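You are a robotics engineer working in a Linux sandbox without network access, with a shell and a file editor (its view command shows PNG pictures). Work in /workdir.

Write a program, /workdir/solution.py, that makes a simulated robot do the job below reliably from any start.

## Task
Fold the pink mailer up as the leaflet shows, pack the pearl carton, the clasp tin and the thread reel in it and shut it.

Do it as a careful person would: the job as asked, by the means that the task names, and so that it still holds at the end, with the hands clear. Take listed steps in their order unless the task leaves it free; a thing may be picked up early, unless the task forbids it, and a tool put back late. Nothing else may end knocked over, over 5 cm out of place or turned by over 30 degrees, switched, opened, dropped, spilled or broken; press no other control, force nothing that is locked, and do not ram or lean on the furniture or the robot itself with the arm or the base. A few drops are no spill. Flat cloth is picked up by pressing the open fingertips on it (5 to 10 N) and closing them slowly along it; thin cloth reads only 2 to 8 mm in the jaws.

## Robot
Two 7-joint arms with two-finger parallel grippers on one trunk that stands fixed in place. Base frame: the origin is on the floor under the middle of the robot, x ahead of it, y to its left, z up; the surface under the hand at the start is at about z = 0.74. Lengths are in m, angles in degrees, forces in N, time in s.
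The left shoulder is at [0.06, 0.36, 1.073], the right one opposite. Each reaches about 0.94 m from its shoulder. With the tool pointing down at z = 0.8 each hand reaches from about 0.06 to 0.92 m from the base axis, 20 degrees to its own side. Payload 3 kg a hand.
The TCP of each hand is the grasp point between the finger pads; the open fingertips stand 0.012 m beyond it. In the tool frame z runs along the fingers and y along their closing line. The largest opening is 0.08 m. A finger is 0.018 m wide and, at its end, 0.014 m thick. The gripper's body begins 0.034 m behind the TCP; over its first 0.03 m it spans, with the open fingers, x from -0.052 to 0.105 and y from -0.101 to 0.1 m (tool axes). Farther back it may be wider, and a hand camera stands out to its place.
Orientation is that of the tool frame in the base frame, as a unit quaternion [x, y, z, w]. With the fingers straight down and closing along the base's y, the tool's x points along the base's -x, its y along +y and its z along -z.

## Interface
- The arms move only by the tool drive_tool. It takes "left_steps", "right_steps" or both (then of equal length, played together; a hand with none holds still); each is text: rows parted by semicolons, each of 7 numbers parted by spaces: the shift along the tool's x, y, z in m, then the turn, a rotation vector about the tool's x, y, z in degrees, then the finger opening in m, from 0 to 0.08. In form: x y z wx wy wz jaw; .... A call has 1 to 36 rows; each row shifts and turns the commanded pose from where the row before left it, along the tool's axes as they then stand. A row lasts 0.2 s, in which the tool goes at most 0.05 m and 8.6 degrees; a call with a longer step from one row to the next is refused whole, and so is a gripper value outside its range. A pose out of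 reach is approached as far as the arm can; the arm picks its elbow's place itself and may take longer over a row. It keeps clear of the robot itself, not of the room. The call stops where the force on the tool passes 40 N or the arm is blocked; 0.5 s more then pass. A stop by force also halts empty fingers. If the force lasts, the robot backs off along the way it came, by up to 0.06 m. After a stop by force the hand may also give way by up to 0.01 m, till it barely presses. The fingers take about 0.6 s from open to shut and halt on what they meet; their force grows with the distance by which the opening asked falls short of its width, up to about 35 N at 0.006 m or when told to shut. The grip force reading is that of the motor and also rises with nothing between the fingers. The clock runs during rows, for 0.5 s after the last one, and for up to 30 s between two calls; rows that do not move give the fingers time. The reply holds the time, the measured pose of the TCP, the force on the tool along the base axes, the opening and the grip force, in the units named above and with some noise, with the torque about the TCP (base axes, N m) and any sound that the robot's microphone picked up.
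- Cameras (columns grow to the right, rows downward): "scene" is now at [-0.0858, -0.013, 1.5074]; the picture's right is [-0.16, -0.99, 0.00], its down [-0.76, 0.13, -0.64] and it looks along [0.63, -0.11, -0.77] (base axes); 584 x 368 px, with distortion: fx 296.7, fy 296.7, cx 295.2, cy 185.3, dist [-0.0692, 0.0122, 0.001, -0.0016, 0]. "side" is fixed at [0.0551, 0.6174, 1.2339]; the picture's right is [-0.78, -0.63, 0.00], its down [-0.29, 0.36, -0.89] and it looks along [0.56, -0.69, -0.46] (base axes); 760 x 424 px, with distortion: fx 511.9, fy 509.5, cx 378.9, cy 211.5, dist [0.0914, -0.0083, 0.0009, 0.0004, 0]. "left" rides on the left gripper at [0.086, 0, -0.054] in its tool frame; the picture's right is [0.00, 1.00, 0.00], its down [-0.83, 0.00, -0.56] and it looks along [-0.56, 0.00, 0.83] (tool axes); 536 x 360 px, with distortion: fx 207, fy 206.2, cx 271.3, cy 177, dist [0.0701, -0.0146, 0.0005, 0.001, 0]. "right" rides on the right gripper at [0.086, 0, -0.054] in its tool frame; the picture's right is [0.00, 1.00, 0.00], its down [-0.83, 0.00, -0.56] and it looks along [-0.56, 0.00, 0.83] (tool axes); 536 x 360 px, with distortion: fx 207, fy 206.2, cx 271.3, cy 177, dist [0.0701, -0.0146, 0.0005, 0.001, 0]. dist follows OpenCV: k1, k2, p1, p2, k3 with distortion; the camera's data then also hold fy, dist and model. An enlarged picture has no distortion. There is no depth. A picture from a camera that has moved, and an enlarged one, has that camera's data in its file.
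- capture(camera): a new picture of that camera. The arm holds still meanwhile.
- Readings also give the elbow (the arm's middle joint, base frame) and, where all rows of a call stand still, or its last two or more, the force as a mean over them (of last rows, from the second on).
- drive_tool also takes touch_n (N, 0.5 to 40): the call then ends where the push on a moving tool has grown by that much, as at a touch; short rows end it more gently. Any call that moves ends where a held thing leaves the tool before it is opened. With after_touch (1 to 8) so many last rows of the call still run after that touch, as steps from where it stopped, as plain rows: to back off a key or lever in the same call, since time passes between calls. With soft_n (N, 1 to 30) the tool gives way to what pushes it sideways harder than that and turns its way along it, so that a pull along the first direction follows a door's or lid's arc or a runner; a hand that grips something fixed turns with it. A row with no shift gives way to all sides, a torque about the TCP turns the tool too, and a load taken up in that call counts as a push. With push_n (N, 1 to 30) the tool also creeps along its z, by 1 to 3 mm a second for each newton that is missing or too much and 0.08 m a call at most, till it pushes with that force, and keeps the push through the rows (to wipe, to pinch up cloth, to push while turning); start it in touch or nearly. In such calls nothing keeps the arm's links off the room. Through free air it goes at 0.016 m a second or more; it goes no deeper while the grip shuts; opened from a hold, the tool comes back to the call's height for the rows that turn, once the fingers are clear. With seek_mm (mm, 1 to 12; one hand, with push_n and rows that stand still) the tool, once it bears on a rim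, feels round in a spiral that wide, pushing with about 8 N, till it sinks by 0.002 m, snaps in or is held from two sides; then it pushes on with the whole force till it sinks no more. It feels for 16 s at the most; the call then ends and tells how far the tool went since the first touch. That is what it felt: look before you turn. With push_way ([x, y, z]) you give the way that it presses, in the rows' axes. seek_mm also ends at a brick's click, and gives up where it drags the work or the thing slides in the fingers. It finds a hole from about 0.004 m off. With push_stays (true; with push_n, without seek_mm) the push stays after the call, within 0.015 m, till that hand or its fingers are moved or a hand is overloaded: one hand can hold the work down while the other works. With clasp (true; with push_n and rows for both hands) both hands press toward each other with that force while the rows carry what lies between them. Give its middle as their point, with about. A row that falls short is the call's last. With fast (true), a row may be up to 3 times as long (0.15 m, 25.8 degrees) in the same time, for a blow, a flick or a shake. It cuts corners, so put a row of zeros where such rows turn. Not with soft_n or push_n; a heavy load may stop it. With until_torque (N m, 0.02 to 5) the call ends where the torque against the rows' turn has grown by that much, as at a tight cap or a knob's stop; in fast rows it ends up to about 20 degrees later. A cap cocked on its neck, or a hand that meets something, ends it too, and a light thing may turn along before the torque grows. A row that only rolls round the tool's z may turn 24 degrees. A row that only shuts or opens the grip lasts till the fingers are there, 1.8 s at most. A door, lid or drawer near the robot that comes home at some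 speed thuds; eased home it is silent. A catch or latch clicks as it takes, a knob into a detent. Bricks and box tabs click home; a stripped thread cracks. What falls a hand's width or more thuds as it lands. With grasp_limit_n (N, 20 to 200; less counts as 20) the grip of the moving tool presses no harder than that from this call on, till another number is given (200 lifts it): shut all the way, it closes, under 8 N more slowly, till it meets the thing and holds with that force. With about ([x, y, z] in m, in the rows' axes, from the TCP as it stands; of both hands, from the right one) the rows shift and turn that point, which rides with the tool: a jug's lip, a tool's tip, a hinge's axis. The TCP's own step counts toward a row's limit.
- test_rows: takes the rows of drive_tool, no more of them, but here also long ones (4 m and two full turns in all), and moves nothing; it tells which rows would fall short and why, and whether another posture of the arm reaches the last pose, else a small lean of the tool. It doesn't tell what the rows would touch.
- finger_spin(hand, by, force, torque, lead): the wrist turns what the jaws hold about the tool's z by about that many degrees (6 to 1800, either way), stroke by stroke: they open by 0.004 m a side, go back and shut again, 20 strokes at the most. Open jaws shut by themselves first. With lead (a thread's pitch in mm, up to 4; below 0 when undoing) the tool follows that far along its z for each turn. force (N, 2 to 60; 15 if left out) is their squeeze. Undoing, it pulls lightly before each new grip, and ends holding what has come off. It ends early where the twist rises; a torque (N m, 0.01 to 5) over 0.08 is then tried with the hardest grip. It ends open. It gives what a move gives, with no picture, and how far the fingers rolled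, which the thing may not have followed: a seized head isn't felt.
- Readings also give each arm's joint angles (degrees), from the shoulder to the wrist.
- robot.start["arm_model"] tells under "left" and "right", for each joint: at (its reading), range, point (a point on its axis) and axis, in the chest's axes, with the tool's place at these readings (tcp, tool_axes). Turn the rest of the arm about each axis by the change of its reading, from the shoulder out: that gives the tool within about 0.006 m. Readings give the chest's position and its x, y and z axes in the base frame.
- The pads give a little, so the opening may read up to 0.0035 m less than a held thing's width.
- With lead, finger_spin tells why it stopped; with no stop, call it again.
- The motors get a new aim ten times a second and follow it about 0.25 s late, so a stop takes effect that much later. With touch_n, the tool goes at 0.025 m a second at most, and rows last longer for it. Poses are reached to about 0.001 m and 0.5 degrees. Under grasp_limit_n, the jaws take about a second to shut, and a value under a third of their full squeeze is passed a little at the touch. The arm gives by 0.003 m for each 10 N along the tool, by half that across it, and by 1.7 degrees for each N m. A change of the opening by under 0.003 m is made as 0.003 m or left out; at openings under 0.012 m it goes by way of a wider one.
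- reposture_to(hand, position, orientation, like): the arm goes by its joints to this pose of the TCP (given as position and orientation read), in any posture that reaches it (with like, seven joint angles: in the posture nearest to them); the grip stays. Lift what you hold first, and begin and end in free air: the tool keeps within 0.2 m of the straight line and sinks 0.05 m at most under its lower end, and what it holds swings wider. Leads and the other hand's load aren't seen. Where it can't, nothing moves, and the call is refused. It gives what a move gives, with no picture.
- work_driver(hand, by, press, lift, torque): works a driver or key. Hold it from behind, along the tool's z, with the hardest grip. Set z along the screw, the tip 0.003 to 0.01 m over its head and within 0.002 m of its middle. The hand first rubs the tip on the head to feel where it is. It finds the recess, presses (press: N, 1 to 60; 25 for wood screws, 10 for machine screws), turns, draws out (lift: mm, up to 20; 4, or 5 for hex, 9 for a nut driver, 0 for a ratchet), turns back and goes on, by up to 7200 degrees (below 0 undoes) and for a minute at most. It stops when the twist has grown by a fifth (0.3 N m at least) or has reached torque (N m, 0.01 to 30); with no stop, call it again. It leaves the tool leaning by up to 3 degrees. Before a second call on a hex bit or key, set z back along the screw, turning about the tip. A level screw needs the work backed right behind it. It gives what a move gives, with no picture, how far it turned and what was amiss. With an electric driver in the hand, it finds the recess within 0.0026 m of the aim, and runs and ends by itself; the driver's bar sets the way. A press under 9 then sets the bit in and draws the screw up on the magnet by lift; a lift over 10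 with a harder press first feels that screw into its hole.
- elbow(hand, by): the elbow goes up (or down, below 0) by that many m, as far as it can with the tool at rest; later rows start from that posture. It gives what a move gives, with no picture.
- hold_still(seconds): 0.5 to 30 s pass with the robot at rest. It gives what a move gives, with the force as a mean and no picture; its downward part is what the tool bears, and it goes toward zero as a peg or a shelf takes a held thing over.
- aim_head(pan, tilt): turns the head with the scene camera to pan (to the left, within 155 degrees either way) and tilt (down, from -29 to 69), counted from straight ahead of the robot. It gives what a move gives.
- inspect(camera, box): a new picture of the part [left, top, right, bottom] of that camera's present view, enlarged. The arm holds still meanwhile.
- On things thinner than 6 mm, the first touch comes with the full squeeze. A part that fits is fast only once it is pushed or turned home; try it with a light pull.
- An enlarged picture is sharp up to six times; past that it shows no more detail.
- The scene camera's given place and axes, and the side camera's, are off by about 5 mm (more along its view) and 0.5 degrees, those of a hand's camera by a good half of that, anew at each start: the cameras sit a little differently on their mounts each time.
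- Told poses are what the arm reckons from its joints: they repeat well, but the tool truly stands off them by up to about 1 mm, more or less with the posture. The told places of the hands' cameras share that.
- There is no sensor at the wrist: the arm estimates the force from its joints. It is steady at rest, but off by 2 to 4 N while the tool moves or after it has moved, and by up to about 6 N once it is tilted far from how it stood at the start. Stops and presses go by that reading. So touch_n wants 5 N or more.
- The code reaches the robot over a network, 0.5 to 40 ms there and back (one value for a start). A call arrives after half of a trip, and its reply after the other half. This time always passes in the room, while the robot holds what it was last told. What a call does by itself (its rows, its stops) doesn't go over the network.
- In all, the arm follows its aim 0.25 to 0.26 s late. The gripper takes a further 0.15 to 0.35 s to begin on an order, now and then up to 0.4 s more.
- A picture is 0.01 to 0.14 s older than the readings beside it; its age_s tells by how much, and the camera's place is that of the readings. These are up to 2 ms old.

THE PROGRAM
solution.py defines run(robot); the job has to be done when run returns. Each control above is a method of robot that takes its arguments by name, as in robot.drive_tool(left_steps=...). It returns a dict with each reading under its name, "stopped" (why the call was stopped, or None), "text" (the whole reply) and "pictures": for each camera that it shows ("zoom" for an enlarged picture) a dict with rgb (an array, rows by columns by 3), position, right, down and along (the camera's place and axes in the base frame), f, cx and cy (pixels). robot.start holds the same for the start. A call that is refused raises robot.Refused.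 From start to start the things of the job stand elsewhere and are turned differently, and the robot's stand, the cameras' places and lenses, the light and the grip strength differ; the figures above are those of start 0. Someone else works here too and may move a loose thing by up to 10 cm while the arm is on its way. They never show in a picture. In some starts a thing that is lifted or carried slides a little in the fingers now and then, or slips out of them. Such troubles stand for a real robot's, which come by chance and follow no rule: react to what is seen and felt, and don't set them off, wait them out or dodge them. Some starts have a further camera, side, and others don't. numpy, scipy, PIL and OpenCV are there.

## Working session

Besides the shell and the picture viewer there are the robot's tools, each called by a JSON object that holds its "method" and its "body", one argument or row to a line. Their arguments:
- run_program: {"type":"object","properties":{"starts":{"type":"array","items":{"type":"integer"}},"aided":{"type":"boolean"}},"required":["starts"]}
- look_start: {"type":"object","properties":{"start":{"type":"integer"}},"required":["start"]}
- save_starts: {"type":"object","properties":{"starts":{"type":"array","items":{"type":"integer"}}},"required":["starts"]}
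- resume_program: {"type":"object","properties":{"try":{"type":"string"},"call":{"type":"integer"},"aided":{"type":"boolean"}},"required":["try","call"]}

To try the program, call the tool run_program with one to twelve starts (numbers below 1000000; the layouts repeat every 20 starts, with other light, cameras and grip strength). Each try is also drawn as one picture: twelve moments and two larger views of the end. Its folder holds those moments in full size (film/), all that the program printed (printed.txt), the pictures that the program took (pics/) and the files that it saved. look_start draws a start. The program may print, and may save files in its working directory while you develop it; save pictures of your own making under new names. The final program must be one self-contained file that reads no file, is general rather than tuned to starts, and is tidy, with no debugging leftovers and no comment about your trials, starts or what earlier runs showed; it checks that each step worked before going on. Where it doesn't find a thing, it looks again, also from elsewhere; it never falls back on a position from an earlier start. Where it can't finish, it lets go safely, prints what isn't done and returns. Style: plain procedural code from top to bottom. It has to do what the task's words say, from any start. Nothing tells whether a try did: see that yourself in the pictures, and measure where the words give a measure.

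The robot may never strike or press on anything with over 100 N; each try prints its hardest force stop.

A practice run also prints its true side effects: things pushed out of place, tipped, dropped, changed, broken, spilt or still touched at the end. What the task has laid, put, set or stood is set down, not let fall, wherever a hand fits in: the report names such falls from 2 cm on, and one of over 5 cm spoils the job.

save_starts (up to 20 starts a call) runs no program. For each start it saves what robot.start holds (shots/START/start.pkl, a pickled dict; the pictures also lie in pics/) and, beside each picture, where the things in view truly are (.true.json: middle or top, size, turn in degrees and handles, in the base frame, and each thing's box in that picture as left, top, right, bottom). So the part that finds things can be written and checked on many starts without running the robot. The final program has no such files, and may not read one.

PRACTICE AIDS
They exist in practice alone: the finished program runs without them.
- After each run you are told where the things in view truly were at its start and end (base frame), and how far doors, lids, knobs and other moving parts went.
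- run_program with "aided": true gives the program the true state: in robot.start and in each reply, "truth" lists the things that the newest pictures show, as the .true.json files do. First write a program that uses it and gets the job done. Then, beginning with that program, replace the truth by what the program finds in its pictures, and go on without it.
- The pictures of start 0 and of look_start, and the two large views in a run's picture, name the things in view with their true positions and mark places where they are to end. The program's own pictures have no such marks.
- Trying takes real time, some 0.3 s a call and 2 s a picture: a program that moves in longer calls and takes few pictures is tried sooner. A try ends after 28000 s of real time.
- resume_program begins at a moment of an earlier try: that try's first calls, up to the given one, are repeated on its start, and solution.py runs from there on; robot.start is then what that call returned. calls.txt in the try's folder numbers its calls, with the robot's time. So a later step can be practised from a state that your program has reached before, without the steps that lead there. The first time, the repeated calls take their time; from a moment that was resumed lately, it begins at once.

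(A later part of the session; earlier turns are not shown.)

```bash
cd /workdir && cat src/dev.py src/place.py src/fold.py src/ears.py
```

```text
import pickle, traceback
np.set_printoptions(precision=1, suppress=True, linewidth=200)
def log(*a):
    with open('log.txt','a') as f: print(*a,file=f)
def truth():
    t=S.now.get('truth',[])
    return {x['name']:x for x in (t['things'] if isinstance(t,dict) else t)}
SEEN={}
def part(n): return truth().get('pink mailer '+n)
def ang(n):
    t=part(n); return t['now'] if t else float('nan')
def true_box():
    m=truth()['pink mailer']; yaw=m['yaw']
    return np.array([m['centre'][0],m['centre'][1],yaw],float)
def angs():
    T=truth(); o=[]
    for n,t in T.items():
        if 'moves' in t and abs(t['now'])>1.5 and not (abs(t['now']-90)<1.2 and ('ear' in n or 'outer' in n)) and not ('wing' in n and -8<t['now']<0): o.append(''.join(w[0] for w in n.split()[2:]).upper()+'=%.0f'%t['now'])
    m=T.get('pink mailer')
    if m: o.append('M(%.0f %.0f %.0f y%.0f t%s)'%(*to_box(m['centre'])*1000,wrap(m['yaw']-S.box[2]),m['tilt']))
    return ' '.join(sorted(o))
def status(tag='',hands='lr'):
    s='%-8s'%tag
    for h in HANDS:
        if h[0] in hands:
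            s+=' %s[%.1f %.1f %.1f] F[%.0f %.0f %.0f]'%(h[0],*to_box(felt(h))*1000,*spin(-S.box[2]).apply(S.now[h+'_contact_force']))
            if gap(h)>0.0005: s+=' g%.1f'%(gap(h)*1000)
    ex=[l for l in S.now['text'].split('\n') if l and not l.startswith(('clock','left_','right_','chest','head pan','left joints allow','right joints allow','stopped in','stops so far'))]
    log(s,angs(),' / '.join(ex)[:200])
def proj(cam,P):
    d=np.atleast_2d(P)-cam['position']; z=d@cam['along']; x=d@cam['right']/z; y=d@cam['down']/z
    if 'dist' in cam:
        k1,k2,p1,p2,k3=cam['dist']; r2=x*x+y*y; f=1+r2*(k1+r2*(k2+r2*k3))
        x,y=x*f+2*p1*x*y+p2*(r2+2*x*x),y*f+p1*(r2+2*y*y)+2*p2*x*y
    return np.c_[cam['f']*x+cam['cx'],cam.get('fy',cam['f'])*y+cam['cy']]
CAM={}
def shot(cam,p=None,r=0.2):
    if p is None or cam not in CAM or cam in HANDS:
        r_=S.robot.capture(camera=cam); CAM[cam]=r_['pictures'][cam]; S.now=dict(S.now,truth=r_.get('truth',[]))
        if p is None: return CAM[cam]
    c=CAM[cam]; P=to_base(p); u=proj(c,P)[0]; s=c['f']*r/((P-c['position'])@c['along']); h,w=c['rgb'].shape[:2]
    box=[int(max(0,u[0]-s)),int(max(0,u[1]-s*h/w)),int(min(w,u[0]+s)),int(min(h,u[1]+s*h/w))]
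    r_=S.robot.inspect(camera=cam,box=box); return r_['pictures']['zoom']
def save(name):
    pickle.dump((S.aim,S.box,{k:{a:b for a,b in v.items()} for k,v in CAM.items()},{k:v for k,v in S.__dict__.items() if k not in('robot','now','aim','box','model','scene')}),open('state_%s.pkl'%name,'wb')); log('SAVED',name,'clock',S.now['clock'])
def load(path):
    S.aim,S.box,c,o=pickle.load(open('/workdir/runs/'+path,'rb')); CAM.update(c); S.__dict__.update(o); S.scene=view_of('scene',CAM['scene'])
def run(robot):
    if 'arm_model' not in robot.start: robot.start['arm_model']=pickle.load(open('/workdir/shots/0/start.pkl','rb'))['arm_model']
    begin(robot)
    for k in ('scene','side'):
        if k in robot.start.get('pictures',{}): CAM[k]=robot.start['pictures'][k]
    try: job()
    except Trouble as e:
        log('TROUBLE',str(e)[:220],[f.name+':%d'%f.lineno for f in traceback.extract_tb(e.__traceback__)][1:-1]); status('abort'); joints(); [shot(c,(0,0,0.05),0.3) for c in CAM if c not in HANDS]
    except Exception:
        log(traceback.format_exc()[-600:])
import re
def probe(ways):
    ways={h:[unwound(h,q) for q in (w if isinstance(w,list) else [w])] for h,w in ways.items()}
    n=max(map(len,ways.values())); ways={h:w+[w[-1]]*(n-len(w)) for h,w in ways.items()}
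    try: t=S.robot.test_rows(**{h+'_steps':rows_of(S.aim[h],w) for h,w in ways.items()})['text']
    except S.robot.Refused as e: return 'REFUSED '+str(e)[:100]
    t=' / '.join(l for l in t.split('\n') if l and not l.startswith(('clock','left_','right_','chest','head pan','left joints allow','right joints allow')))
    for a,b in (('the arm would meet','meets'),(' degrees','d'),('short by ',''),(' hand',''),('would fall short','short'),('approached as far as the arm can','')): t=t.replace(a,b)
    return t[:260]
_go=go
def go(ways,*a,**k):
    try: _go(ways,*a,**k)
    except Trouble as e:
        if 'fell short' in str(e) or 'out of reach' in str(e):
            log('PROBE',probe({h:(w[-1] if isinstance(w,list) else w) for h,w in ways.items()}),*[np.round(S.now[h+'_joint angles']) for h in ways])
        raise
_swing=swing
def swing(h,q,*a,**k):
    _swing(h,q,*a,**k); log('swing',h,np.round(S.now[h+'_joint angles']),'err',(felt(h)-q.p)*1000,angs())
def joints(): log('J',*[np.round(S.now[h+'_joint angles']).astype(int).tolist() for h in HANDS])

def compare(tag,share,angles,loose):
    S.now=dict(S.now,truth=S.last.get('truth',[]))
    try: e=true_box()-S.box; e[2]=wrap(e[2]); e=e*[1000,1000,1]
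    except KeyError: e=None
    log('LOOK',tag,'%.2f'%share,S.box*[1000,1000,1],'err',e,*['%s %.0f/%.0f'%(''.join(w[0] for w in n.split()).upper(),angles[n],ang({'front':'front wall','back':'back wall','tuck':'tuck flap'}.get(n,n.replace('wing','lid wing')))) for n in loose])

PIVOT = np.array([0, 0.045, 0])
DRAG_SPOTS = np.array([(x, y, 0) for x, y in (
    (0, 0), (0, -0.08), (0, 0.08), (0, 0.14), (0, 0.2), (-0.06, 0), (0.06, 0), (-0.12, 0), (0.12, 0), (-0.18, 0), (0.18, 0),
    (-0.07, -0.085), (0.07, -0.085), (-0.07, 0.085), (0.07, 0.085), (-0.06, 0.18), (0.06, 0.18))])


def spots_at(pivot, yaw):
    return np.array([*pivot, TABLE]) + spin(yaw).apply(DRAG_SPOTS - PIVOT)


def drag_stroke(pivot, yaw):
    """Slide the flat blank under two fingertip corners, till its pivot point and heading are as given."""
    start = to_base(PIVOT)[:2]
    steps = np.linspace(0, 1, 6)
    path = np.array([spots_at(start + f * (pivot - start), S.box[2] + f * (yaw - S.box[2])) for f in steps])
    risk = {}
    for h in HANDS:
        reach = np.linalg.norm(path[:, :, :2] - SHOULDER[h], axis=2)
        risk[h] = np.max([0.36 - reach, reach - 0.76, S.edge + 0.04 - path[:, :, 0], 0 * reach], axis=(0, 1))
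    apart = (path[:, :, None, 1] - path[:, None, :, 1]).min(axis=0)
    score = np.minimum(apart, 0.24) - 10 * (risk['left'][:, None] + risk['right'][None, :])
    spot = dict(zip(HANDS, np.unravel_index(score.argmax(), score.shape)))
    side = {'left': 1, 'right': -1}
    corner = lambda h, k, z: pose(path[k, spot[h]] + [0, 0, z], 90 * side[h], 14, 14 * side[h], 0, (HALF, 0.012 * side[h]))
    travel({h: corner(h, 0, 0.06) for h in HANDS}, v=0.045, w=8)
    go({h: corner(h, 0, 0.007) for h in HANDS}, v=0.012)
    go({h: corner(h, 0, 0) for h in HANDS}, v=0.003)
    go({h: [corner(h, k, 0) for k in range(1, len(steps))] for h in HANDS}, v=0.018)
    unpress(*HANDS, by=0.06)


def place_blank(pivot, yaw):
    for stroke in range(10):
        find_mailer()
        shift, turn = pivot - to_base(PIVOT)[:2], wrap(yaw - S.box[2])
        if np.linalg.norm(shift) < 0.015 and abs(turn) < 4:
            return
        if np.linalg.norm(shift) > 0.04:
            turn = 0
        turn /= np.ceil(abs(turn) / 50 + 1e-6)
        drag_stroke(pivot, S.box[2] + turn)
    raise Trouble('the blank could not be slid into place')

WALL = 0.063


def press(hand, x, y, az, tx=0, ty=0, jaw=0.0, on=(0, 0), over=0.004):
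    """Come down on the flat card and press it to the table."""
    travel({hand: at((x, y, 0.03), az, tx, ty, jaw, on)})
    go({hand: at((x, y, 0.007), az, tx, ty, jaw, on)}, v=0.008)
    go({hand: at((x, y, CARD - over), az, tx, ty, jaw, on)}, v=0.003)


def unpress(*hands, by=0.03):
    go({h: [shifted(h, (0, 0, 0.008)), shifted(h, (0, 0, by))] for h in hands}, v=0.012)


def feel_table(hand):
    """Touch the table under the hand and tell at what height it is felt."""
    low = shifted(hand)
    low.p[2] = TABLE - 0.002
    go({hand: low}, v=0.002, rest=1)
    return felt(hand)[2] - TABLE


def outer_face(r, angle):
    """How far out from its crease and how high a point of a raised panel's outer face stands."""
    return r * cd(angle) + CARD / 2 * sd(angle), r * sd(angle) + CARD / 2 * (1 - cd(angle))


def raise_front_wall():
    """The wall hangs over the table's edge: a slanted finger takes it from below and bends it well past upright."""
    finger = lambda out, z, lean, up=0: at((0.04, -0.054 - out, z), -90, lean, -15, on=(-HALF, -0.012, TIP - up))
    lean = lambda a: np.interp(a, (30, 90), (18, 23))
    arc = lambda a: finger(*outer_face(0.05, a), lean(a)) if a > 75 else finger(*outer_face(WALL - 0.002, a), lean(a), 0.013)
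    holder = dict(az=90, tx=26, jaw=0.04, on=(HALF, 0))
    swing('left', at((0.02, 0.02, 0.12), **holder), 35)
    swing('right', finger(WALL + 0.02, 0.1, 18))
    press('left', 0.02, -0.01, **holder)
    go({'right': [finger(WALL + 0.02, 0, 18, 0.013), finger(WALL + 0.004, 0, 18, 0.013)]}, v=0.015)
    go({'right': [arc(a) for a in range(0, 111, 10)]}, v=0.006, rest=10)
    status('a110')
    go({'right': [arc(a) for a in range(100, 69, -10)] + [finger(0.045, 0.045, 18), finger(0.05, 0.1, 18)]}, v=0.012)
    unpress('left', by=0.1)


def on_front(grip, angle=90, jaw=0.0, by=(0, 0, 0), r=None):
    """The fingers astride the front wall, which stands at this angle."""
    s = SIDE[grip.hand]
    q = turned(at((grip.x * s, -0.054, CARD / 2 + (r or grip.r)), 90 - 90 * s, grip.lean, 0, jaw), (0, -0.054, CARD / 2), (90 - angle, 0, 0))
    q.p += spin(S.box[2]).apply(by)
    return q


def take_front(hand, angle, r, lean=0):
    """Pinch the front wall, which leans out at this angle, and set it upright."""
    grip = SimpleNamespace(hand=hand, x=0.04, r=r, lean=lean)
    slant = max(angle, 72)
    low = r * sd(angle) / sd(slant)
    ahead = (0, low * cd(slant) - r * cd(angle), 0)
    reach(hand, on_front(grip, slant, 0.06, ahead, 0.12))
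    go({hand: on_front(grip, slant, 0.06, ahead, 0.09)}, v=0.01)
    go({hand: on_front(grip, slant, 0.06, ahead, low)}, v=0.015)
    go({hand: [on_front(grip, slant, 0.02, ahead, low), on_front(grip, slant, 0.012)]}, v=0.003)
    go({hand: on_front(grip, slant)}, rest=4)
    go({hand: on_front(grip)}, w=4, rest=2)
    status('up', hand[0])
    grip.r += 1.3 * (felt(hand)[2] - S.aim[hand].p[2]) - 0.002
    return grip


def leave_front(grip, angle=80):
    go({grip.hand: on_front(grip, angle)}, w=4)
    go({grip.hand: on_front(grip, angle, 0.05)}, rest=3)
    go({grip.hand: on_front(grip, angle, 0.05, r=0.09)})


def set_front_crease():
    """Card springs back, so the wall is held well past upright for a while."""
    for angle, r, most, rest in ((52, 0.028, 116, 10), (66, 0.046, 129, 70)):
        grip = take_front('right', angle, r)
        go({'right': on_front(grip, most)}, w=3, rest=rest)
        status('most', 'r')
        leave_front(grip)
        status('rest', 'r')


def slide_by_front(grip, box):
    """Take the mailer along by its front wall."""
    start = S.box.copy()
    way = []
    for f in np.linspace(0, 1, 6)[1:]:
        S.box = start + f * (np.array(box) - start)
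        way.append(on_front(grip, 88, by=(0, 0, 0.002)))
    go({grip.hand: way + [on_front(grip, 88)]}, v=0.015)


def start_back_crease(grip):
    """With the back wall held flat, the base is tilted up; laid down again, it leaves the lid standing off the table."""
    def tilted(b, jaw=0):
        return on_front(grip, 88 + 0.15 * b, jaw, (0, 0.108 * (1 - cd(b)), 0.108 * sd(b)))
    swing('left', at((-0.05, 0.1, 0.12), 90, 24, on=(HALF, 0)), 35)
    press('left', -0.05, 0.085, 90, 24, 0, 0.04, (HALF, 0))
    go({'right': [tilted(b) for b in range(0, 49, 8)]}, v=0.006, rest=15)
    status('tilt')
    go({'right': [tilted(b) for b in (40, 32, 24, 18)]}, v=0.008)
    go({'right': tilted(18, 0.04)}, rest=3)
    go({'right': shifted('right', (0, 0, 0.08))})
    unpress('left', by=0.14)
    status('free')
    swing('right', at((0.17, 0.0, 0.14), 0, 28, on=(HALF, 0)))
    go({'right': at((0.151, -0.003, 0.05), 0, 28, on=(HALF, 0))})
    go({'right': at((0.151, -0.003, 0.0), 0, 28, on=(HALF, 0))}, v=0.004)
    status('down')


def raise_lid():
    """A slanted finger takes the lid by its far edge and bends the back wall well past upright."""
    def finger(r, angle, up=0):
        out, z = outer_face(r, angle)
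        return at((0.02, 0.054 + out, z), 90, np.interp(angle, (20, 70), (22, 32)), on=(-HALF, 0, TIP - up))
    swing('left', moved(finger(0.28, 35, 0.02), 'left', 0.05, 0, 0))
    go({'left': finger(0.28, 35, 0.02)})
    go({'left': [finger(0.245, 7, 0.02), finger(0.222, 8, 0.02)]}, v=0.015)
    go({'left': [finger(0.222, a, 0.02) for a in range(12, 62, 7)] + [finger(0.2, a) for a in (70, 80, 90, 100)]}, v=0.012)
    status('a100')
    for r, a in ((0.17, 106), (0.13, 110), (0.09, 114), (0.09, 125), (0.09, 133), (0.09, 139)):
        go({'left': finger(r, a)}, v=0.01)
    go({'left': finger(0.09, 139)}, rest=70)
    status('a139', 'l')
    go({'left': [finger(0.09, a) for a in (125, 112)] + [finger(0.2, 108)] + [finger(0.2, a) for a in (98, 88, 78, 68)] + [finger(0.28, 66)]}, v=0.012)
    status('back')
    unpress('right', by=0.1)
    go({'left': shifted('left', (-0.24, 0, 0)), 'right': shifted('right', (0.12, 0, 0.04))})

def other(hand):
    return HANDS[hand == 'left']


def sided(hand, point, az, tx=0, ty=0, jaw=0.0, on=(0, 0)):
    """A pose that is given for the right hand at the right side; mirrored for the left hand."""
    s = SIDE[hand]
    return at((s * point[0], point[1], point[2]), 90 + s * (az - 90), tx, s * ty, jaw, (on[0], s * on[1], *on[2:]))


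def moved(q, hand, out, y, z):
    """A pose shifted out to the hand's own side, toward the lid and up."""
    return pose(q.p + spin(S.box[2]).apply((SIDE[hand] * out, y, z)), *q.a, q.jaw, q.on)


def touching(hand, panel, spot, angles, az, tx=0, ty=0, jaw=0.0, clear=0.0):
    """The fingertips' foremost corner on a spot of a panel's outer face (given for the right side)."""
    point, beyond = folded(panel, [(*spot, CARD / 2 + clear), (*spot, 1)], angles)
    out = turn_of((az, tx, ty)).inv().apply(beyond - point)
    return sided(hand, point, az, tx, ty, jaw, (-np.sign(out[0]) * HALF, -np.sign(out[1]) * (0.012 + jaw / 2)))


def fold_ear(hand, wall, upright):
    """A slanted finger pushes the ear round, well past its place, and waits for the crease to set."""
    k = {'front': -1, 'back': 1}[wall]
    ear = 'right %s ear' % wall
    slants = {'front': ((-20, -22, -28, -35, -42), (28, 28, 29, 30, 30), (0, 0, -2, -5, -22)),
              'back': ((0, -20, -50, -58, -65), (33, 36, 33, 30, 31), (15, 0, -10, -13, -25))}[wall]

    def finger(angle, clear=0.0):
        slant = [np.interp(angle, (0, 30, 60, 90, 130), row) for row in slants]
        spot = np.interp(angle, (30, 90), (0.127, 0.121)), k * 0.094
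        q = touching(hand, ear, spot, {wall: upright, ear: angle}, *slant, clear=clear)
        if wall == 'back':
            q.jaw, q.on[1] = 0.044, -0.022 * SIDE[hand]
        return q

    most = 136 if upright > 85 else 140
    start, end = finger(0, 0.01 if upright > 85 else 0.022), finger(80)
    swing(hand, moved(start, hand, 0.08, 0, 0.08))
    go({hand: [moved(start, hand, 0.06, 0, 0.05), moved(start, hand, 0.03, 0, 0.01), start, finger(0, 0.005)]}, v=0.015)
    go({hand: [finger(a) for a in range(0, 91, 15)]}, v=0.008)
    go({hand: [finger(a) for a in np.linspace(100, most, 5)]}, v=0.006, rest=40)
    status('most', '')
    go({hand: [finger(120), finger(105), finger(92), end]}, v=0.008)
    go({hand: [moved(end, hand, 0.01, -0.01, 0.035), moved(end, hand, 0.08, -0.05, 0.07)]}, v=0.015)
    status('rest', '')
```

```bash
cd /workdir && cat src/side.py src/pack.py src/lid.py src/main.py exp/g0.py
```

```text
def braced(grip, y, z, jaw):
    return on_front(grip, 94.5, jaw, (0, y, z))


def brace(hand):
    """Hold both walls upright: as the jaws shut on the front wall, the hand's underside draws the folded back ear down."""
    grip = SimpleNamespace(hand=hand, x=0.074, r=0.018, lean=10)
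    reach(hand, braced(grip, -0.01, 0.09, 0.08))
    go({hand: braced(grip, -0.01, 0.085, 0.08)}, rest=2)
    for again in (True, False):
        go({hand: [braced(grip, 0.002, 0.016, 0.08), braced(grip, 0.03, 0.014, 0.08)]}, v=0.01)
        go({hand: braced(grip, 0.03, 0.002, 0.08)}, v=0.003)
        go({hand: [braced(grip, y, y / 15, 0.006 + 2.45 * y) for y in np.linspace(0.0285, 0, 20)] + [braced(grip, 0, 0, 0)]}, rest=6)
        status('brace', hand[0])
        if again:
            go({hand: braced(grip, 0, 0.001, 0.02)}, rest=3)
            go({hand: braced(grip, 0.002, 0.014, 0.03)}, v=0.005)
    return grip


def hold_front(hand, angle):
    """Pinch the front wall of the box near this hand's corner."""
    grip = SimpleNamespace(hand=hand, x=0.055, r=0.04, lean=20)
    reach(hand, on_front(grip, angle, 0.05, r=0.12))
    go({hand: on_front(grip, angle, 0.04, r=0.09)}, v=0.01)
    go({hand: on_front(grip, angle, 0.04)}, v=0.012)
    go({hand: on_front(grip, angle)}, rest=5)
    status('hold', hand[0])
    return grip


def let_go(hand):
    """Open the jaws on the front wall, and draw the hand up and aside."""
    go({hand: shifted(hand, (0, 0.0003, 0), 0.04)}, rest=3, slack=0.02)
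    q = S.aim[hand]
    clear = pose(q.p + turn_of(q.a).apply((0, 0, -0.06)), *q.a, q.jaw, q.on)
    go({hand: [clear, moved(clear, hand, 0.13, -0.03, 0.02)]}, v=0.015)


def at_side_edge(hand, angle, clear=0.0):
    """The flank of a slanted finger against the far edge of the side wall, which stands straight out at this angle."""
    edge = folded('right inner', (0.221 + clear, -0.029), {'right outer': angle})[0]
    return sided(hand, edge, 0, np.interp(angle, (30, 80), (22, 12)), on=(-HALF, 0, TIP - 0.018))


def raise_side_wall(hand, tip):
    """The holding hand tips the mailer, so that a finger gets under the side wall and stands it up."""
    holder, held = other(hand), S.aim[other(hand)]

    def finger(angle, share, clear=0.0):
        q = at_side_edge(hand, angle, clear)
        q.p = tip(q, share).p
        return q
    swing(hand, moved(at_side_edge(hand, 0, 0.03), hand, 0, 0, 0.13))
    go({holder: [tip(held, share) for share in (0.33, 0.67, 1)]}, v=0.008)
    go({hand: [finger(0, 1, 0.03), finger(0, 1, 0.003)]}, v=0.015)
    status('under')
    steps = ((0, 1), (6, 1), (12, 1), (18, 0.75), (24, 0.4), (30, 0))
    go({hand: [finger(*step) for step in steps], holder: [tip(held, share) for _, share in steps]}, v=0.008)
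    go({hand: [at_side_edge(hand, a) for a in range(40, 91, 10)]}, v=0.012, rest=5)
    status('a90')


def roll_over(hand):
    """One finger of the open hand lays the inner wall over the ears."""
    def finger(roll, jaw=0.08):
        top = min(0.85 * roll, 90)
        spot = folded('right inner', (0.2, 0, CARD / 2), {'right outer': 90, 'right top': top, 'right inner': roll - top})[0]
        return sided(hand, spot, -90, 0, 0, jaw, (0, jaw / 2 + 0.012))
    go({hand: [touching(hand, 'right inner', (0.2, 0), {'right outer': 90}, az) for az in (0, -45, -90)]}, v=0.01)
    go({hand: [finger(0, jaw) for jaw in np.linspace(0, 0.08, 11)]}, rest=2)
    go({hand: [finger(roll) for roll in range(15, 91, 15)]}, v=0.005)
    go({hand: shifted(hand, (0, 0, -0.012))}, v=0.003)
    status('p110')
    q = seen_from(S.aim[hand], np.array([0, 0.04 * SIDE[hand], TIP]))
    go({hand: [pose(q.p, *q.a, jaw, (0, jaw / 2 * SIDE[hand])) for jaw in np.linspace(0.076, 0.04, 10)]}, rest=3)


def latch_side_wall(hand, is_braced):
    """The jaws squeeze the inner wall upright, and the hand's underside presses its tabs into their slots."""
    astride = lambda x, z, jaw: sided(hand, (x, 0.002, z), -90, jaw=jaw)
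    holder, clicks = other(hand), S.clicks
    go({hand: [astride(0.07, 0.05, 0.04), astride(0.07, 0.024, 0.04)]}, v=0.004)
    go({hand: [astride(0.09 - jaw / 2, 0.024, jaw) for jaw in (0.036, 0.032, 0.028, 0.024)]}, rest=2)
    if not is_braced:
        let_go(holder)
    for attempt in range(5):
        go({hand: astride(0.082, 0.024, 0.019)}, v=0.002, rest=2)
        go({hand: astride(0.083, 0.024, 0.014)}, rest=3)
        go({hand: astride(0.0845, 0.025, 0.0095)}, rest=5)
        status('squeeze')
        if gap(hand) > 0.0115:
            continue
        go({hand: astride(0.0845, 0.024, 0.014)}, rest=3)
        if is_braced:
            go({holder: shifted(holder, (0, 0.0003, 0), 0.008)}, rest=4)
        go({hand: astride(0.0845, 0.016, 0.014)}, v=0.002, rest=2)
        go({hand: astride(0.0845, 0.0158, 0.007)}, rest=6)
        go({hand: astride(0.0845, 0.014, 0.007)}, rest=2)
        status('press', hand[0])
        go({hand: astride(0.0845, 0.0145, 0.02)}, rest=5)
        status('open', hand[0])
        if S.clicks > clicks:
            break
    if is_braced:
        let_go(holder)
    go({hand: astride(0.0845, 0.012, 0.02)}, v=0.002, rest=3)
    status('home', hand[0])
    go({hand: astride(0.0845, 0.1, 0.03)}, v=0.008)
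    return S.clicks > clicks

BOARD = 0.01
GRIP_DEPTH = 0.009
GOODS = {'pearl carton': SimpleNamespace(width=0.05, height=0.018, x=-0.03, floor=CARD),
         'clasp tin': SimpleNamespace(width=0.049, height=0.017, x=0.031, floor=CARD),
         'thread reel': SimpleNamespace(width=0.048, height=0.017, x=-0.028, floor=CARD + 0.018)}


def pack(name):
    good = GOODS[name]
    x, y, top, heading = true_good(name)
    over = lambda z, jaw: pose((x, y, top - GRIP_DEPTH + z), heading, 3, 0, jaw)
    inside = lambda z, jaw, out=good.x: at((out, 0, z), -90, 3, 0, jaw)
    wide = good.width + 0.018
    swing('right', over(0.1, wide))
    go({'right': [over(0.03, wide), over(0, wide)]}, v=0.015)
    go({'right': over(0, 0)}, rest=7, grasp_limit_n=20)
    status('grip', 'r')
    S.carrying = True
    low = max(0.0225, good.floor + good.height - GRIP_DEPTH + 0.002)
    go({'right': [over(0.015, 0), inside(0.035, 0, 0.24), inside(0.095, 0, 0.15), inside(0.095, 0), inside(low + 0.01, 0)]}, v=0.02)
    go({'right': inside(low, 0)}, v=0.004, rest=1)
    S.carrying = False
    status('low', 'r')
    go({'right': inside(low, good.width + 0.008)}, rest=4)
    go({'right': [inside(0.1, good.width + 0.008), inside(0.12, good.width + 0.008, 0.2)]}, v=0.02)

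def lid_angles(lid, tuck=0, wing=0):
    return {'back': 89, 'lid': lid, 'tuck': tuck, 'right wing': wing}


def folding(hand, panel, spot, angles, tx, ty=0, behind=0.0, clear=0.0):
    """The nearer finger's tip on a spot of a flap's outer face (given for the right side), the other one behind the lid."""
    point, beyond = folded(panel, [(*spot, CARD / 2 + clear), (*spot, 1)], angles)
    out = (beyond - point) / np.linalg.norm(beyond - point)
    turn = turn_of((0, tx, ty))
    tip = point + out * (np.abs(turn.inv().apply(out)) @ (HALF, 0.006, 0))
    back, beyond = folded('lid', [(0, 0.2, CARD / 2), (0, 0.2, 1 + CARD / 2)], angles)
    jaw = min((tip - back) @ (beyond - back) / (turn.apply((0, 1, 0)) @ (beyond - back)) - 0.006 + behind, 0.08)
    return sided(hand, tip, 0, tx, ty, jaw, (0, jaw / 2 + 0.006))


def start_tuck(hand):
    """The jaws pinch the flap and bend it forward."""
    def pinch(lid, tuck, jaw=0.0, up=0.0):
        point = folded('tuck', (0.04, 0.241 + up), lid_angles(lid, tuck))[0]
        return turned(sided(hand, point, 0, 10, 0, jaw), point, (lid + tuck - 1, 0, 0))
    reach(hand, pinch(0, 0, 0.07, 0.07))
    go({hand: [pinch(0, 0, 0.07, 0.06), pinch(0, 0, 0.07)]}, v=0.01)
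    go({hand: pinch(0, 0)}, rest=5, grasp_limit_n=200)
    go({hand: [pinch(-0.12 * tuck, tuck) for tuck in range(8, 79, 10)]}, w=5, rest=15)
    go({hand: [pinch(-5, 65), pinch(0, 42)]}, w=5)
    go({hand: pinch(0, 41, 0.04)}, rest=3)
    away = pinch(0, 41, 0.04, 0.05)
    go({hand: [away, moved(away, hand, 0.05, 0, 0.03), sided(hand, (0.18, 0.02, 0.25), 0, 30, 10, 0.04)]}, v=0.02)
    status('t41', '')


def crease_wing(hand, most):
    """One finger of the open hand folds the wing round, and the jaws press it on to the lid, well past its place."""
    def finger(wing, clear=0.0):
        spot = np.interp(wing, (100, 150), (0.117, 0.109)), 0.176
        return folding(hand, 'right wing', spot, lid_angles(0, 0, wing), 70, 0, np.interp(wing, (100, 140), (0.02, 0)), clear)
    start = finger(0, 0.02)
    swing(hand, moved(start, hand, 0.07, 0, 0.04))
    go({hand: [moved(start, hand, 0.06, 0, 0.03), start]}, v=0.012, rest=2)
    go({hand: [finger(wing) for wing in np.linspace(0, most, 24)]}, v=0.006, rest=50)
    status('most', hand[0])
    go({hand: [finger(wing) for wing in np.linspace(most - 10, 85, 8)] + [moved(finger(85), hand, 0.08, 0, 0.03)]}, v=0.008)
    status('rest', '')


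def hold_side(hand):
    """Pinch a side wall near its front end, clear of the folded wing."""
    astride = lambda jaw, up=0.0: sided(hand, (0.0845, -0.03 - up * sd(20), 0.046 + up * cd(20)), -90, 20, 0, jaw)
    reach(hand, astride(0.03, 0.09))
    go({hand: [astride(0.03, 0.05), astride(0.03)]}, v=0.01)
    go({hand: astride(0)}, rest=7, grasp_limit_n=20)
    status('hold', hand[0])


def tuck_in(hand):
    """One finger folds the flap down; then the jaws, astride the lid's edge, steer it in behind the front wall."""
    def finger(lid, tuck, jaw=0.04):
        outer = 0.012 * (tuck < 80)
        spot = folded('tuck', (0, 0.2585 + outer, CARD / 2), lid_angles(lid, tuck))[0]
        return sided(hand, spot, 0, 0, np.interp(lid, (20, 60), (-10, 26)), jaw, (0, jaw / 2 + outer))
    swing(hand, moved(finger(0, 40, 0.056), hand, 0.2, 0, 0.04))
    go({hand: [moved(finger(0, 40, 0.056), hand, 0, 0, up) for up in (0.04, 0.01)]}, v=0.02, rest=2)
    go({hand: [finger(0, tuck, 0.056) for tuck in (40, 53, 66, 79, 92, 103)]}, v=0.005)
    go({hand: [finger(8 * f, 103 + 12 * f, 0.056 - 0.016 * f) for f in np.linspace(0, 1, 16)]})
    status('l8', hand[0])
    for lids in ((16, 22, 28, 34, 40, 46, 51, 56), (60, 64)):
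        go({hand: [finger(lid, 117, np.interp(lid, (25, 35), (0.04, 0.037))) for lid in lids]}, v=0.004, w=4)
        status('l%d' % lids[-1], hand[0])


def press_lid(hand):
    """The finger on the lid stays there and presses it home, while the hand tilts the other one over the front wall."""
    def finger(lid):
        spot = folded('lid', (0, np.interp(lid, (66, 78), (0.188, 0.186)), CARD / 2), lid_angles(lid))[0]
        return sided(hand, spot, 0, 0, np.interp(lid, (66, 88), (26, -18)), 0.037, (0, -0.0185))
    go({hand: [finger(lid) for lid in (67, *range(70, 91, 2), 93, 96)]}, v=0.003, w=4, rest=15)
    status('down', hand[0])
    go({hand: [finger(88), moved(finger(88), hand, 0, 0, 0.03)]}, v=0.004)
    go({hand: moved(finger(88), hand, 0.1, 0, 0.1)})

def find_mailer(expected=(), loose=()):
    """Look at the mailer with the hands aside, and take its place and these creases' angles from the picture."""
    S.angles.update(expected)
    park(*HANDS)
    view = look('scene', to_base((0, 0.04, 0.04)), 0.3)
    if not S.angles:
        S.box = search_blank(view)
    S.box, S.angles, share = fit([view], S.box, S.angles, loose)
    compare('', share, S.angles, loose)


def survey():
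    S.now = S.robot.aim_head(pan=3, tilt=52)
    S.scene = look('scene'); CAM['scene'] = S.last['pictures']['scene']
    S.box, S.edge, S.board = search_blank(S.scene), find_edge(S.scene), find_board(S.scene)


def calibrate():
    """The flat blank, seen by a hand's camera from three sides, shows how the cameras truly sit."""
    views = [look('scene', to_base((0, 0.04, 0)), 0.3)]
    for az in (-180, -90, 0):
        swing('right', pose(to_base((0, 0.06, 0.22)) + (0.07 * cd(az), 0.07 * sd(az), 0), az))
        S.now = S.robot.hold_still(seconds=0.5)
        views.append(look('right'))
    S.box, _, share = fit(views, S.box, {}, cameras=('scene', 'right'), reaches=(0.02, 0.012, 0.006, 0.003, 0.003))
    compare('cal', share, {}, ()); log(*[S.mounts[c] * 1000 for c in S.mounts])
    find_mailer(); save('placed')


def clear_of_board(near, far, width):
    """How far to the left the middle of something this wide has to be, between these distances ahead."""
    return S.board[(S.board[:, 0] > near) & (S.board[:, 0] < far), 1].max(initial=-1) + width


def lay_out():
    if abs(wrap(S.box[2] + 90)) > 12:
        x = S.edge + 0.2
        beside = np.sqrt(np.maximum(0.255 ** 2 - (S.board[:, 0] - x) ** 2, 0))
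        place_blank(np.array([x, (S.board[:, 1] + beside).max(initial=0.2)]), -90)
    place_blank(np.array([S.edge + 0.13, max(0.16, clear_of_board(0, S.edge + 0.16, 0.245))]), -90)
    S.edge = find_edge(look('scene'))
    calibrate()


def raise_walls():
    raise_front_wall()
    find_mailer({'front': 52}, ['front']); save('front')
    set_front_crease()
    find_mailer({'front': 76}, ['front']); save('set')
    grip = take_front('right', S.angles['front'], 0.036, 25)
    slide_by_front(grip, (S.edge + 0.075, max(0.21, clear_of_board(0, S.edge + 0.16, 0.3)), -90))
    start_back_crease(grip)
    raise_lid()
    find_mailer({'back': 74}, ['front', 'back', 'lid']); save('lid')


def side_done(side):
    return {'front': 89, 'back': 89, **{side + ' ' + part: 90 for part in ('outer', 'top', 'inner', 'front ear', 'back ear')}}


def first_ear():
    grip = take_front('right', S.angles['front'], 0.044, 25)
    x = max(0.49, S.edge + 0.13)
    slide_by_front(grip, (x, max(0.2, clear_of_board(x - 0.07, x + 0.07, 0.27)), -90))
    fold_ear('left', 'back', S.angles['back'])
    leave_front(grip)
    go({'right': shifted('right', (0.15, 0, 0.05))})
    find_mailer({'left back ear': 85}, ['front', 'back', 'lid', 'left back ear']); save('ear1')


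def right_side():
    brace('left')
    fold_ear('right', 'front', 93)
    fold_ear('right', 'back', 91)
    close_side('right', True)


def left_side():
    hold_front('right', 87)
    fold_ear('left', 'front', 88)
    fold_ear('left', 'back', 86)
    close_side('left', False)


def close_side(hand, is_braced):
    raise_side_wall(hand, lambda q, share: turned(q, (0, 0.054, 0), (-26 * share, 0, 0)))
    roll_over(hand)
    if not latch_side_wall(hand, is_braced):
        raise Trouble('no click')
    go({hand: moved(S.aim[hand], hand, 0.15, -0.02, 0.03)})
    find_mailer(side_done(hand), ['lid']); save(hand)


def pack_all():
    for name in GOODS:
        pack(name)
    find_mailer(); look('scene', to_base((0, 0, 0.03)), 0.12); save('packed')


def fold_flaps():
    hold_front('left', 88.5)
    start_tuck('right')
    crease_wing('right', 163)
    let_go('left')
    hold_side('right')
    crease_wing('left', 163)
    let_go('right')
    find_mailer({'tuck': 41, 'left wing': 97, 'right wing': 97}, ['lid', 'tuck', 'left wing', 'right wing']); save('wings')


def shut():
    tuck_in('right')
    press_lid('right')
    find_mailer({'lid': 91, 'tuck': 88}, ['lid']); save('shut')


STAGES = [survey, lay_out, raise_walls, first_ear, right_side, left_side, pack_all, fold_flaps, shut]
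def true_good(name):
    look('scene',(*S.board.mean(0),TABLE),0.22); S.now=dict(S.now,truth=S.last['truth']); t=truth()[name]
    h=-180 if name!='pearl carton' else -135+wrap(2*(t['yaw']+135))/2
    swing('right',pose((*t['centre'][:2],TABLE+0.12),h,3,0)); go({'right':shifted('right',(0,0,0),0.08)},rest=2); look('right'); S.now=dict(S.now,truth=S.last['truth']); t2=truth()[name]
    log('GOOD',name,t['centre'],t2['centre'],t2['yaw']); t=t2
    h=-180 if name!='pearl carton' else -135+wrap(2*(t['yaw']+135))/2
    return t['centre'][0],t['centre'][1],t['centre'][2]+t['size'][2]/2,h
def stages(a=0,b=99):
    for f in STAGES[a:b]:
        log('==',f.__name__,'t=%.0f'%S.now['clock']); f()
```

```bash
cd /workdir && cat src/sight.py chk.py vis.py
```

```text
PINK = 0.15
MOUNT_ERROR = {'scene': [0.005, 0.005, 0.008] + [0.009] * 3, 'right': [0.003, 0.003, 0.005] + [0.005] * 3}


def view_of(camera, picture):
    """A picture with its camera's data; its colours are balanced so that the white table is grey."""
    view = SimpleNamespace(camera=camera, rgb=cv2.GaussianBlur(picture['rgb'].astype(np.float32), (0, 0), 0.7),
                           position=np.array(picture['position']), axes=np.array([picture[k] for k in ('right', 'down', 'along')]),
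                           f=np.array([picture['f'], picture.get('fy', picture['f'])]), c=np.array([picture['cx'], picture['cy']]),
                           dist=picture.get('dist', [0] * 5))
    table = from_above(view, (0.4, -0.35), (0.7, 0.52), TABLE, 0.005)[0].reshape(-1, 3)
    table = table[table.min(1) > 0]
    white = np.median(table[table[:, 1] >= np.percentile(table[:, 1], 75)], axis=0) if len(table) else np.ones(3)
    view.rgb *= white[1] / white
    return view


def project(view, points, mounts=None):
    """Pixels of points of the base frame, allowing for how the camera truly sits on its mount."""
    mount = (mounts or S.mounts)[view.camera]
    local = ((points - view.position) @ view.axes.T - mount[:3]) @ Rot.from_rotvec(mount[3:]).as_matrix()
    x, y = np.moveaxis(np.clip(local[..., :2] / np.maximum(local[..., 2:], 0.01), -1.7, 1.7), -1, 0)
    k1, k2, p1, p2, k3 = view.dist
    r2 = x * x + y * y
    gain = 1 + r2 * (k1 + r2 * (k2 + r2 * k3))
    bent = np.stack([x * gain + 2 * p1 * x * y + p2 * (r2 + 2 * x * x), y * gain + p1 * (r2 + 2 * y * y) + 2 * p2 * x * y], -1)
    return bent * view.f + view.c


def look(camera, around=None, radius=0.0):
    """A new picture; of the scene camera, the part round a point is enlarged."""
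    if around is None:
        S.last = S.robot.capture(camera=camera)
        return view_of(camera, S.last['pictures'][camera])
    height, width = S.scene.rgb.shape[:2]
    middle = project(S.scene, np.array(around))
    half = S.scene.f[0] * radius / np.linalg.norm(around - S.scene.position) * np.array([1, 0.8])
    box = np.clip([*middle - half, *middle + half], 0, [width, height] * 2)
    S.last = S.robot.inspect(camera=camera, box=[int(v) for v in box])
    return view_of(camera, S.last['pictures']['zoom'])


def sample(image, pixels):
    return cv2.remap(image, *np.moveaxis(pixels.astype(np.float32), -1, 0), cv2.INTER_LINEAR)


def from_above(view, low, high, z, step):
    """The picture laid on a level plane: its colours, and the place of each of them."""
    grid = np.stack(np.meshgrid(np.arange(low[0], high[0], step), np.arange(low[1], high[1], step), z, indexing='ij'), -1)[:, :, 0]
    return sample(view.rgb, project(view, grid)), grid


def pinkness(rgb):
    r, g, b = np.moveaxis(np.log(rgb + 12), -1, 0)
    return np.minimum(r + b - 2 * g, 2 * (r - g))


def largest(mask):
    count, labels, stats, _ = cv2.connectedComponentsWithStats(mask.astype(np.uint8), connectivity=4)
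    return labels == (1 + stats[1:, cv2.CC_STAT_AREA].argmax() if count > 1 else 1)


def placed(box, points):
    return spin(box[2]).apply(points) + [box[0], box[1], TABLE]


def seen_faces(view, box, angles):
    """For each panel, the outline of the face that is turned to the camera, in the terms of `folded`."""
    faces = {}
    for name, (*_, outline) in PANELS.items():
        point, beyond = placed(box, folded(name, [(*outline[0], 0), (*outline[0], 1)], angles))
        faces[name] = np.c_[outline, np.full(len(outline), np.sign((beyond - point) @ (view.position - point)) * CARD / 2)]
    return faces


def pixels_of(view, flat, box, angles, mounts=None):
    return project(view, placed(box, np.vstack([folded(name, points, angles) for name, points in flat.items()])), mounts)


def shadow(view, box, angles):
    """The pixels that the mailer would cover."""
    mask = np.zeros(view.rgb.shape[:2], np.uint8)
    for name, face in seen_faces(view, box, angles).items():
        cv2.fillPoly(mask, [np.round(pixels_of(view, {name: face}, box, angles)).astype(np.int32)], 1)
    return mask


def rim_of(view, box, angles, reach):
    """Points on the mailer's outline in this view, and where the pink truly ends across the outline at each of them."""
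    flat, ahead = {}, {}
    for name, face in seen_faces(view, box, angles).items():
        sides = [(a, b - a, np.linalg.norm(b - a)) for a, b in zip(face, np.roll(face, -1, 0))]
        points = np.array([(a + d * s / n, d / n) for a, d, n in sides for s in np.arange(0.004, n - 0.003, 0.005)])
        flat[name], ahead[name] = points[:, 0], points[:, 0] + 0.001 * points[:, 1]
    pixels = pixels_of(view, flat, box, angles)
    across = (pixels_of(view, ahead, box, angles) - pixels) @ [[0, 1], [-1, 0]]
    across /= np.linalg.norm(across, axis=1, keepdims=True) + 1e-9
    scale = view.f[0] / ((placed(box, [0, 0, 0.03]) - view.position) @ view.axes[2])
    profile = lambda image, steps: sample(image, pixels[:, None] + across[:, None] * steps[:, None] * scale)
    mask = shadow(view, box, angles).astype(np.float32)
    clearance = np.arange(0.003, 0.0081, 0.001)
    across *= np.where(profile(mask, clearance).sum(1) > profile(mask, -clearance).sum(1), -1, 1)[:, None]
    steps = np.arange(-reach - 0.004, reach + 0.0041, 0.0005)
    colours = profile(view.rgb, steps)
    tint = cv2.blur(colours @ np.float32([1, -2, 1]), (3, 1))
    drop = np.maximum(tint[:, 5:-9] - tint[:, 9:-5], 0)
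    pink = pinkness(colours) > PINK
    best = (drop * (pink[:, :-14] & ~pink[:, 14:])).argmax(1)
    weight = drop ** 2 * (np.abs(np.arange(drop.shape[1]) - best[:, None]) <= 4)
    offset = weight @ steps[7:-7] / (weight.sum(1) + 1e-9)
    outer = (profile(mask, clearance).max(1) < 0.5) & (colours.min((1, 2)) > 0)
    found = outer & (best > 0)
    return SimpleNamespace(view=view, flat=flat, outer=outer, found=found, across=across / scale,
                           edge=pixels + across * offset[:, None] * scale)


def misfit_of(rim, box, angles, mounts=None):
    return ((pixels_of(rim.view, rim.flat, box, angles, mounts) - rim.edge) * rim.across).sum(1)[rim.found]


def fit(views, box, angles, loose=(), cameras=(), reaches=(0.02, 0.012, 0.006, 0.003)):
    """Bring the mailer's outline on to the pink: its place, the loose creases and the mounts of these cameras are fitted."""
    def unpack(x):
        mounts = {name: x[len(x) - 6 * k - 6:][:6] * MOUNT_ERROR[name] for k, name in enumerate(cameras)}
        return box + x[:3] * (0.01, 0.01, 3), {**angles, **{n: angles.get(n, 0) + 10 * v for n, v in zip(loose, x[3:])}}, {**S.mounts, **mounts}

    def misfit(x, rims, give):
        errors = np.concatenate([misfit_of(rim, *unpack(x)) for rim in rims]) / give
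        return np.r_[errors / np.sqrt(1 + errors ** 2), x * np.r_[[0.01] * 3, [0.2] * len(loose), [1] * 6 * len(cameras)]]
    x = np.zeros(3 + len(loose) + 6 * len(cameras))
    for reach in reaches:
        rims = [rim_of(view, *unpack(x)[:2], reach) for view in views]
        x = least_squares(misfit, x, args=(rims, reach / 3), max_nfev=12).x
        S.mounts = unpack(x)[2]
    box, angles, _ = unpack(x)
    share = min((np.abs(misfit_of(rim, box, angles)) < 0.002).sum() / max(rim.outer.sum(), 1) for rim in rims)
    return box, angles, share


def match(mask, grid, outlines, yaws, margin):
    """The place and heading at which these outlines cover most of a mask, with least of it just outside them; and how well."""
    step = grid[0, 1, 1] - grid[0, 0, 1]
    half, wide = int((max(np.abs(o).max() for o in outlines) * 1.2 + margin) / step), 2 * round(margin / step) + 1
    best = (None, -np.inf)
    for yaw in yaws:
        stencil = np.zeros((2 * half + 1,) * 2, np.float32)
        for outline in outlines:
            corners = spin(yaw).apply(np.c_[outline, np.zeros(len(outline))])[:, 1::-1]
            cv2.fillPoly(stencil, [np.round(16 * (corners / step + half)).astype(np.int32)], 1, shift=4)
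        kernel = (2 * stencil - cv2.dilate(stencil, cv2.getStructuringElement(cv2.MORPH_ELLIPSE, (wide, wide)))) / stencil.sum()
        score = cv2.filter2D(mask.astype(np.float32), -1, kernel, borderType=cv2.BORDER_CONSTANT)
        if score.max() > best[1]:
            best = np.array([*grid.reshape(-1, 3)[score.argmax(), :2], yaw]), score.max()
    return best


def search_blank(view):
    """Where on the table the flat blank lies, roughly."""
    rgb, grid = from_above(view, (0, -0.55), (1.1, 0.8), TABLE + CARD, 0.006)
    return match(pinkness(rgb) > PINK, grid, [panel[3] for panel in PANELS.values()], range(-180, 180, 4), 0.018)[0]


def find_edge(view):
    """How far ahead the table's front edge runs: where, coming from the table, its white ends."""
    rgb, grid = from_above(view, (0.15, -0.3), (0.52, 0.45), TABLE, 0.002)
    light = np.log(rgb.min(2) + 12)
    rise = np.clip(light[3:] - light[:-3], 0, 0.25).mean(1)
    row = np.flatnonzero(rise > 0.5 * rise.max())[-1]
    row += rise[row - 3:row + 1].argmax() - 3
    return grid[row, 0, 0] + 0.003


def find_good(view, name, low=(0.25, -0.55), high=(0.95, 0.1), step=0.003):
    """The middle and heading of a good's top, or None."""
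    good = GOODS[name]
    rgb, grid = from_above(view, low, high, TABLE + BOARD + good.height, step)
    r, g, b = np.moveaxis(np.log(rgb + 12), -1, 0)
    if name == 'pearl carton':
        mask = cv2.morphologyEx((np.minimum(r, b) - g > 0.2).astype(np.uint8), cv2.MORPH_CLOSE, np.ones((int(0.015 / step),) * 2))
        place, score = match(mask, grid, [mirrored([(0.0375, -0.025), (0.0375, 0.025)])], range(0, 180, 3), 0.008)
    else:
        disc = [(good.width / 2 * cd(a), good.width / 2 * sd(a)) for a in range(0, 360, 10)]
        place, score = match(g - r > 0.25, grid, [disc], [0], 0.008)
    S.score = score
    return place if score > 0.55 else None


def find_board(view):
    """Points all over the board, on which the goods stand in a row."""
    carton, reel = (find_good(view, name) for name in ('pearl carton', 'thread reel'))
    if carton is None or reel is None:
        raise Trouble('the goods are not to be seen')
    place = [*(carton + reel)[:2] / 2, np.degrees(np.arctan2(*(carton - reel)[1::-1]))]
    return placed(place, [(x, y, 0) for x in np.linspace(-0.135, 0.135, 15) for y in np.linspace(-0.07, 0.07, 8)])[:, :2]
exec(open('/workdir/geo.py').read())
for f in ('fold','ears','side','lid'): exec(open('/workdir/src/%s.py'%f).read())
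S.box=np.array([0.49,0.2,-90.])
BOX={'front':89,'back':89}
for s in HANDS: BOX.update({s+' outer':90,s+' top':90,s+' inner':90,s+' front ear':90,s+' back ear':90})
import pickle,json,glob,time,sys
for f in ('motion','card','pack','sight'): exec(open('/workdir/src/%s.py'%f).read())
np.set_printoptions(precision=1,suppress=True,linewidth=200)
from PIL import Image
def pic(path,cam):
    j=json.load(open(path.replace('.png','.json'))); j['rgb']=np.array(Image.open(path).convert('RGB')); return view_of(cam,j)
def zero(): S.mounts={k:np.zeros(6) for k in MOUNT_ERROR}
def true(s):
    T={}
    for f in glob.glob(f'/workdir/shots/{s}/pics/*.true.json'):
        j=json.load(open(f))
        for t in (j['things'] if isinstance(j,dict) else j): T[t['name']]=t
    return T
def draw(view,box,angles,name,k=1):
    im=cv2.resize(view.rgb.clip(0,255).astype(np.uint8),None,fx=k,fy=k,interpolation=cv2.INTER_CUBIC); rim=rim_of(view,box,angles,0.004)
    for p,f in zip(pixels_of(view,rim.flat,box,angles)[rim.outer],rim.found[rim.outer]): cv2.circle(im,tuple(np.round((p+0.5)*k-0.5).astype(int)),1,(0,160,0) if f else (0,0,255),-1)
    Image.fromarray(im).save(name)
zero()
```

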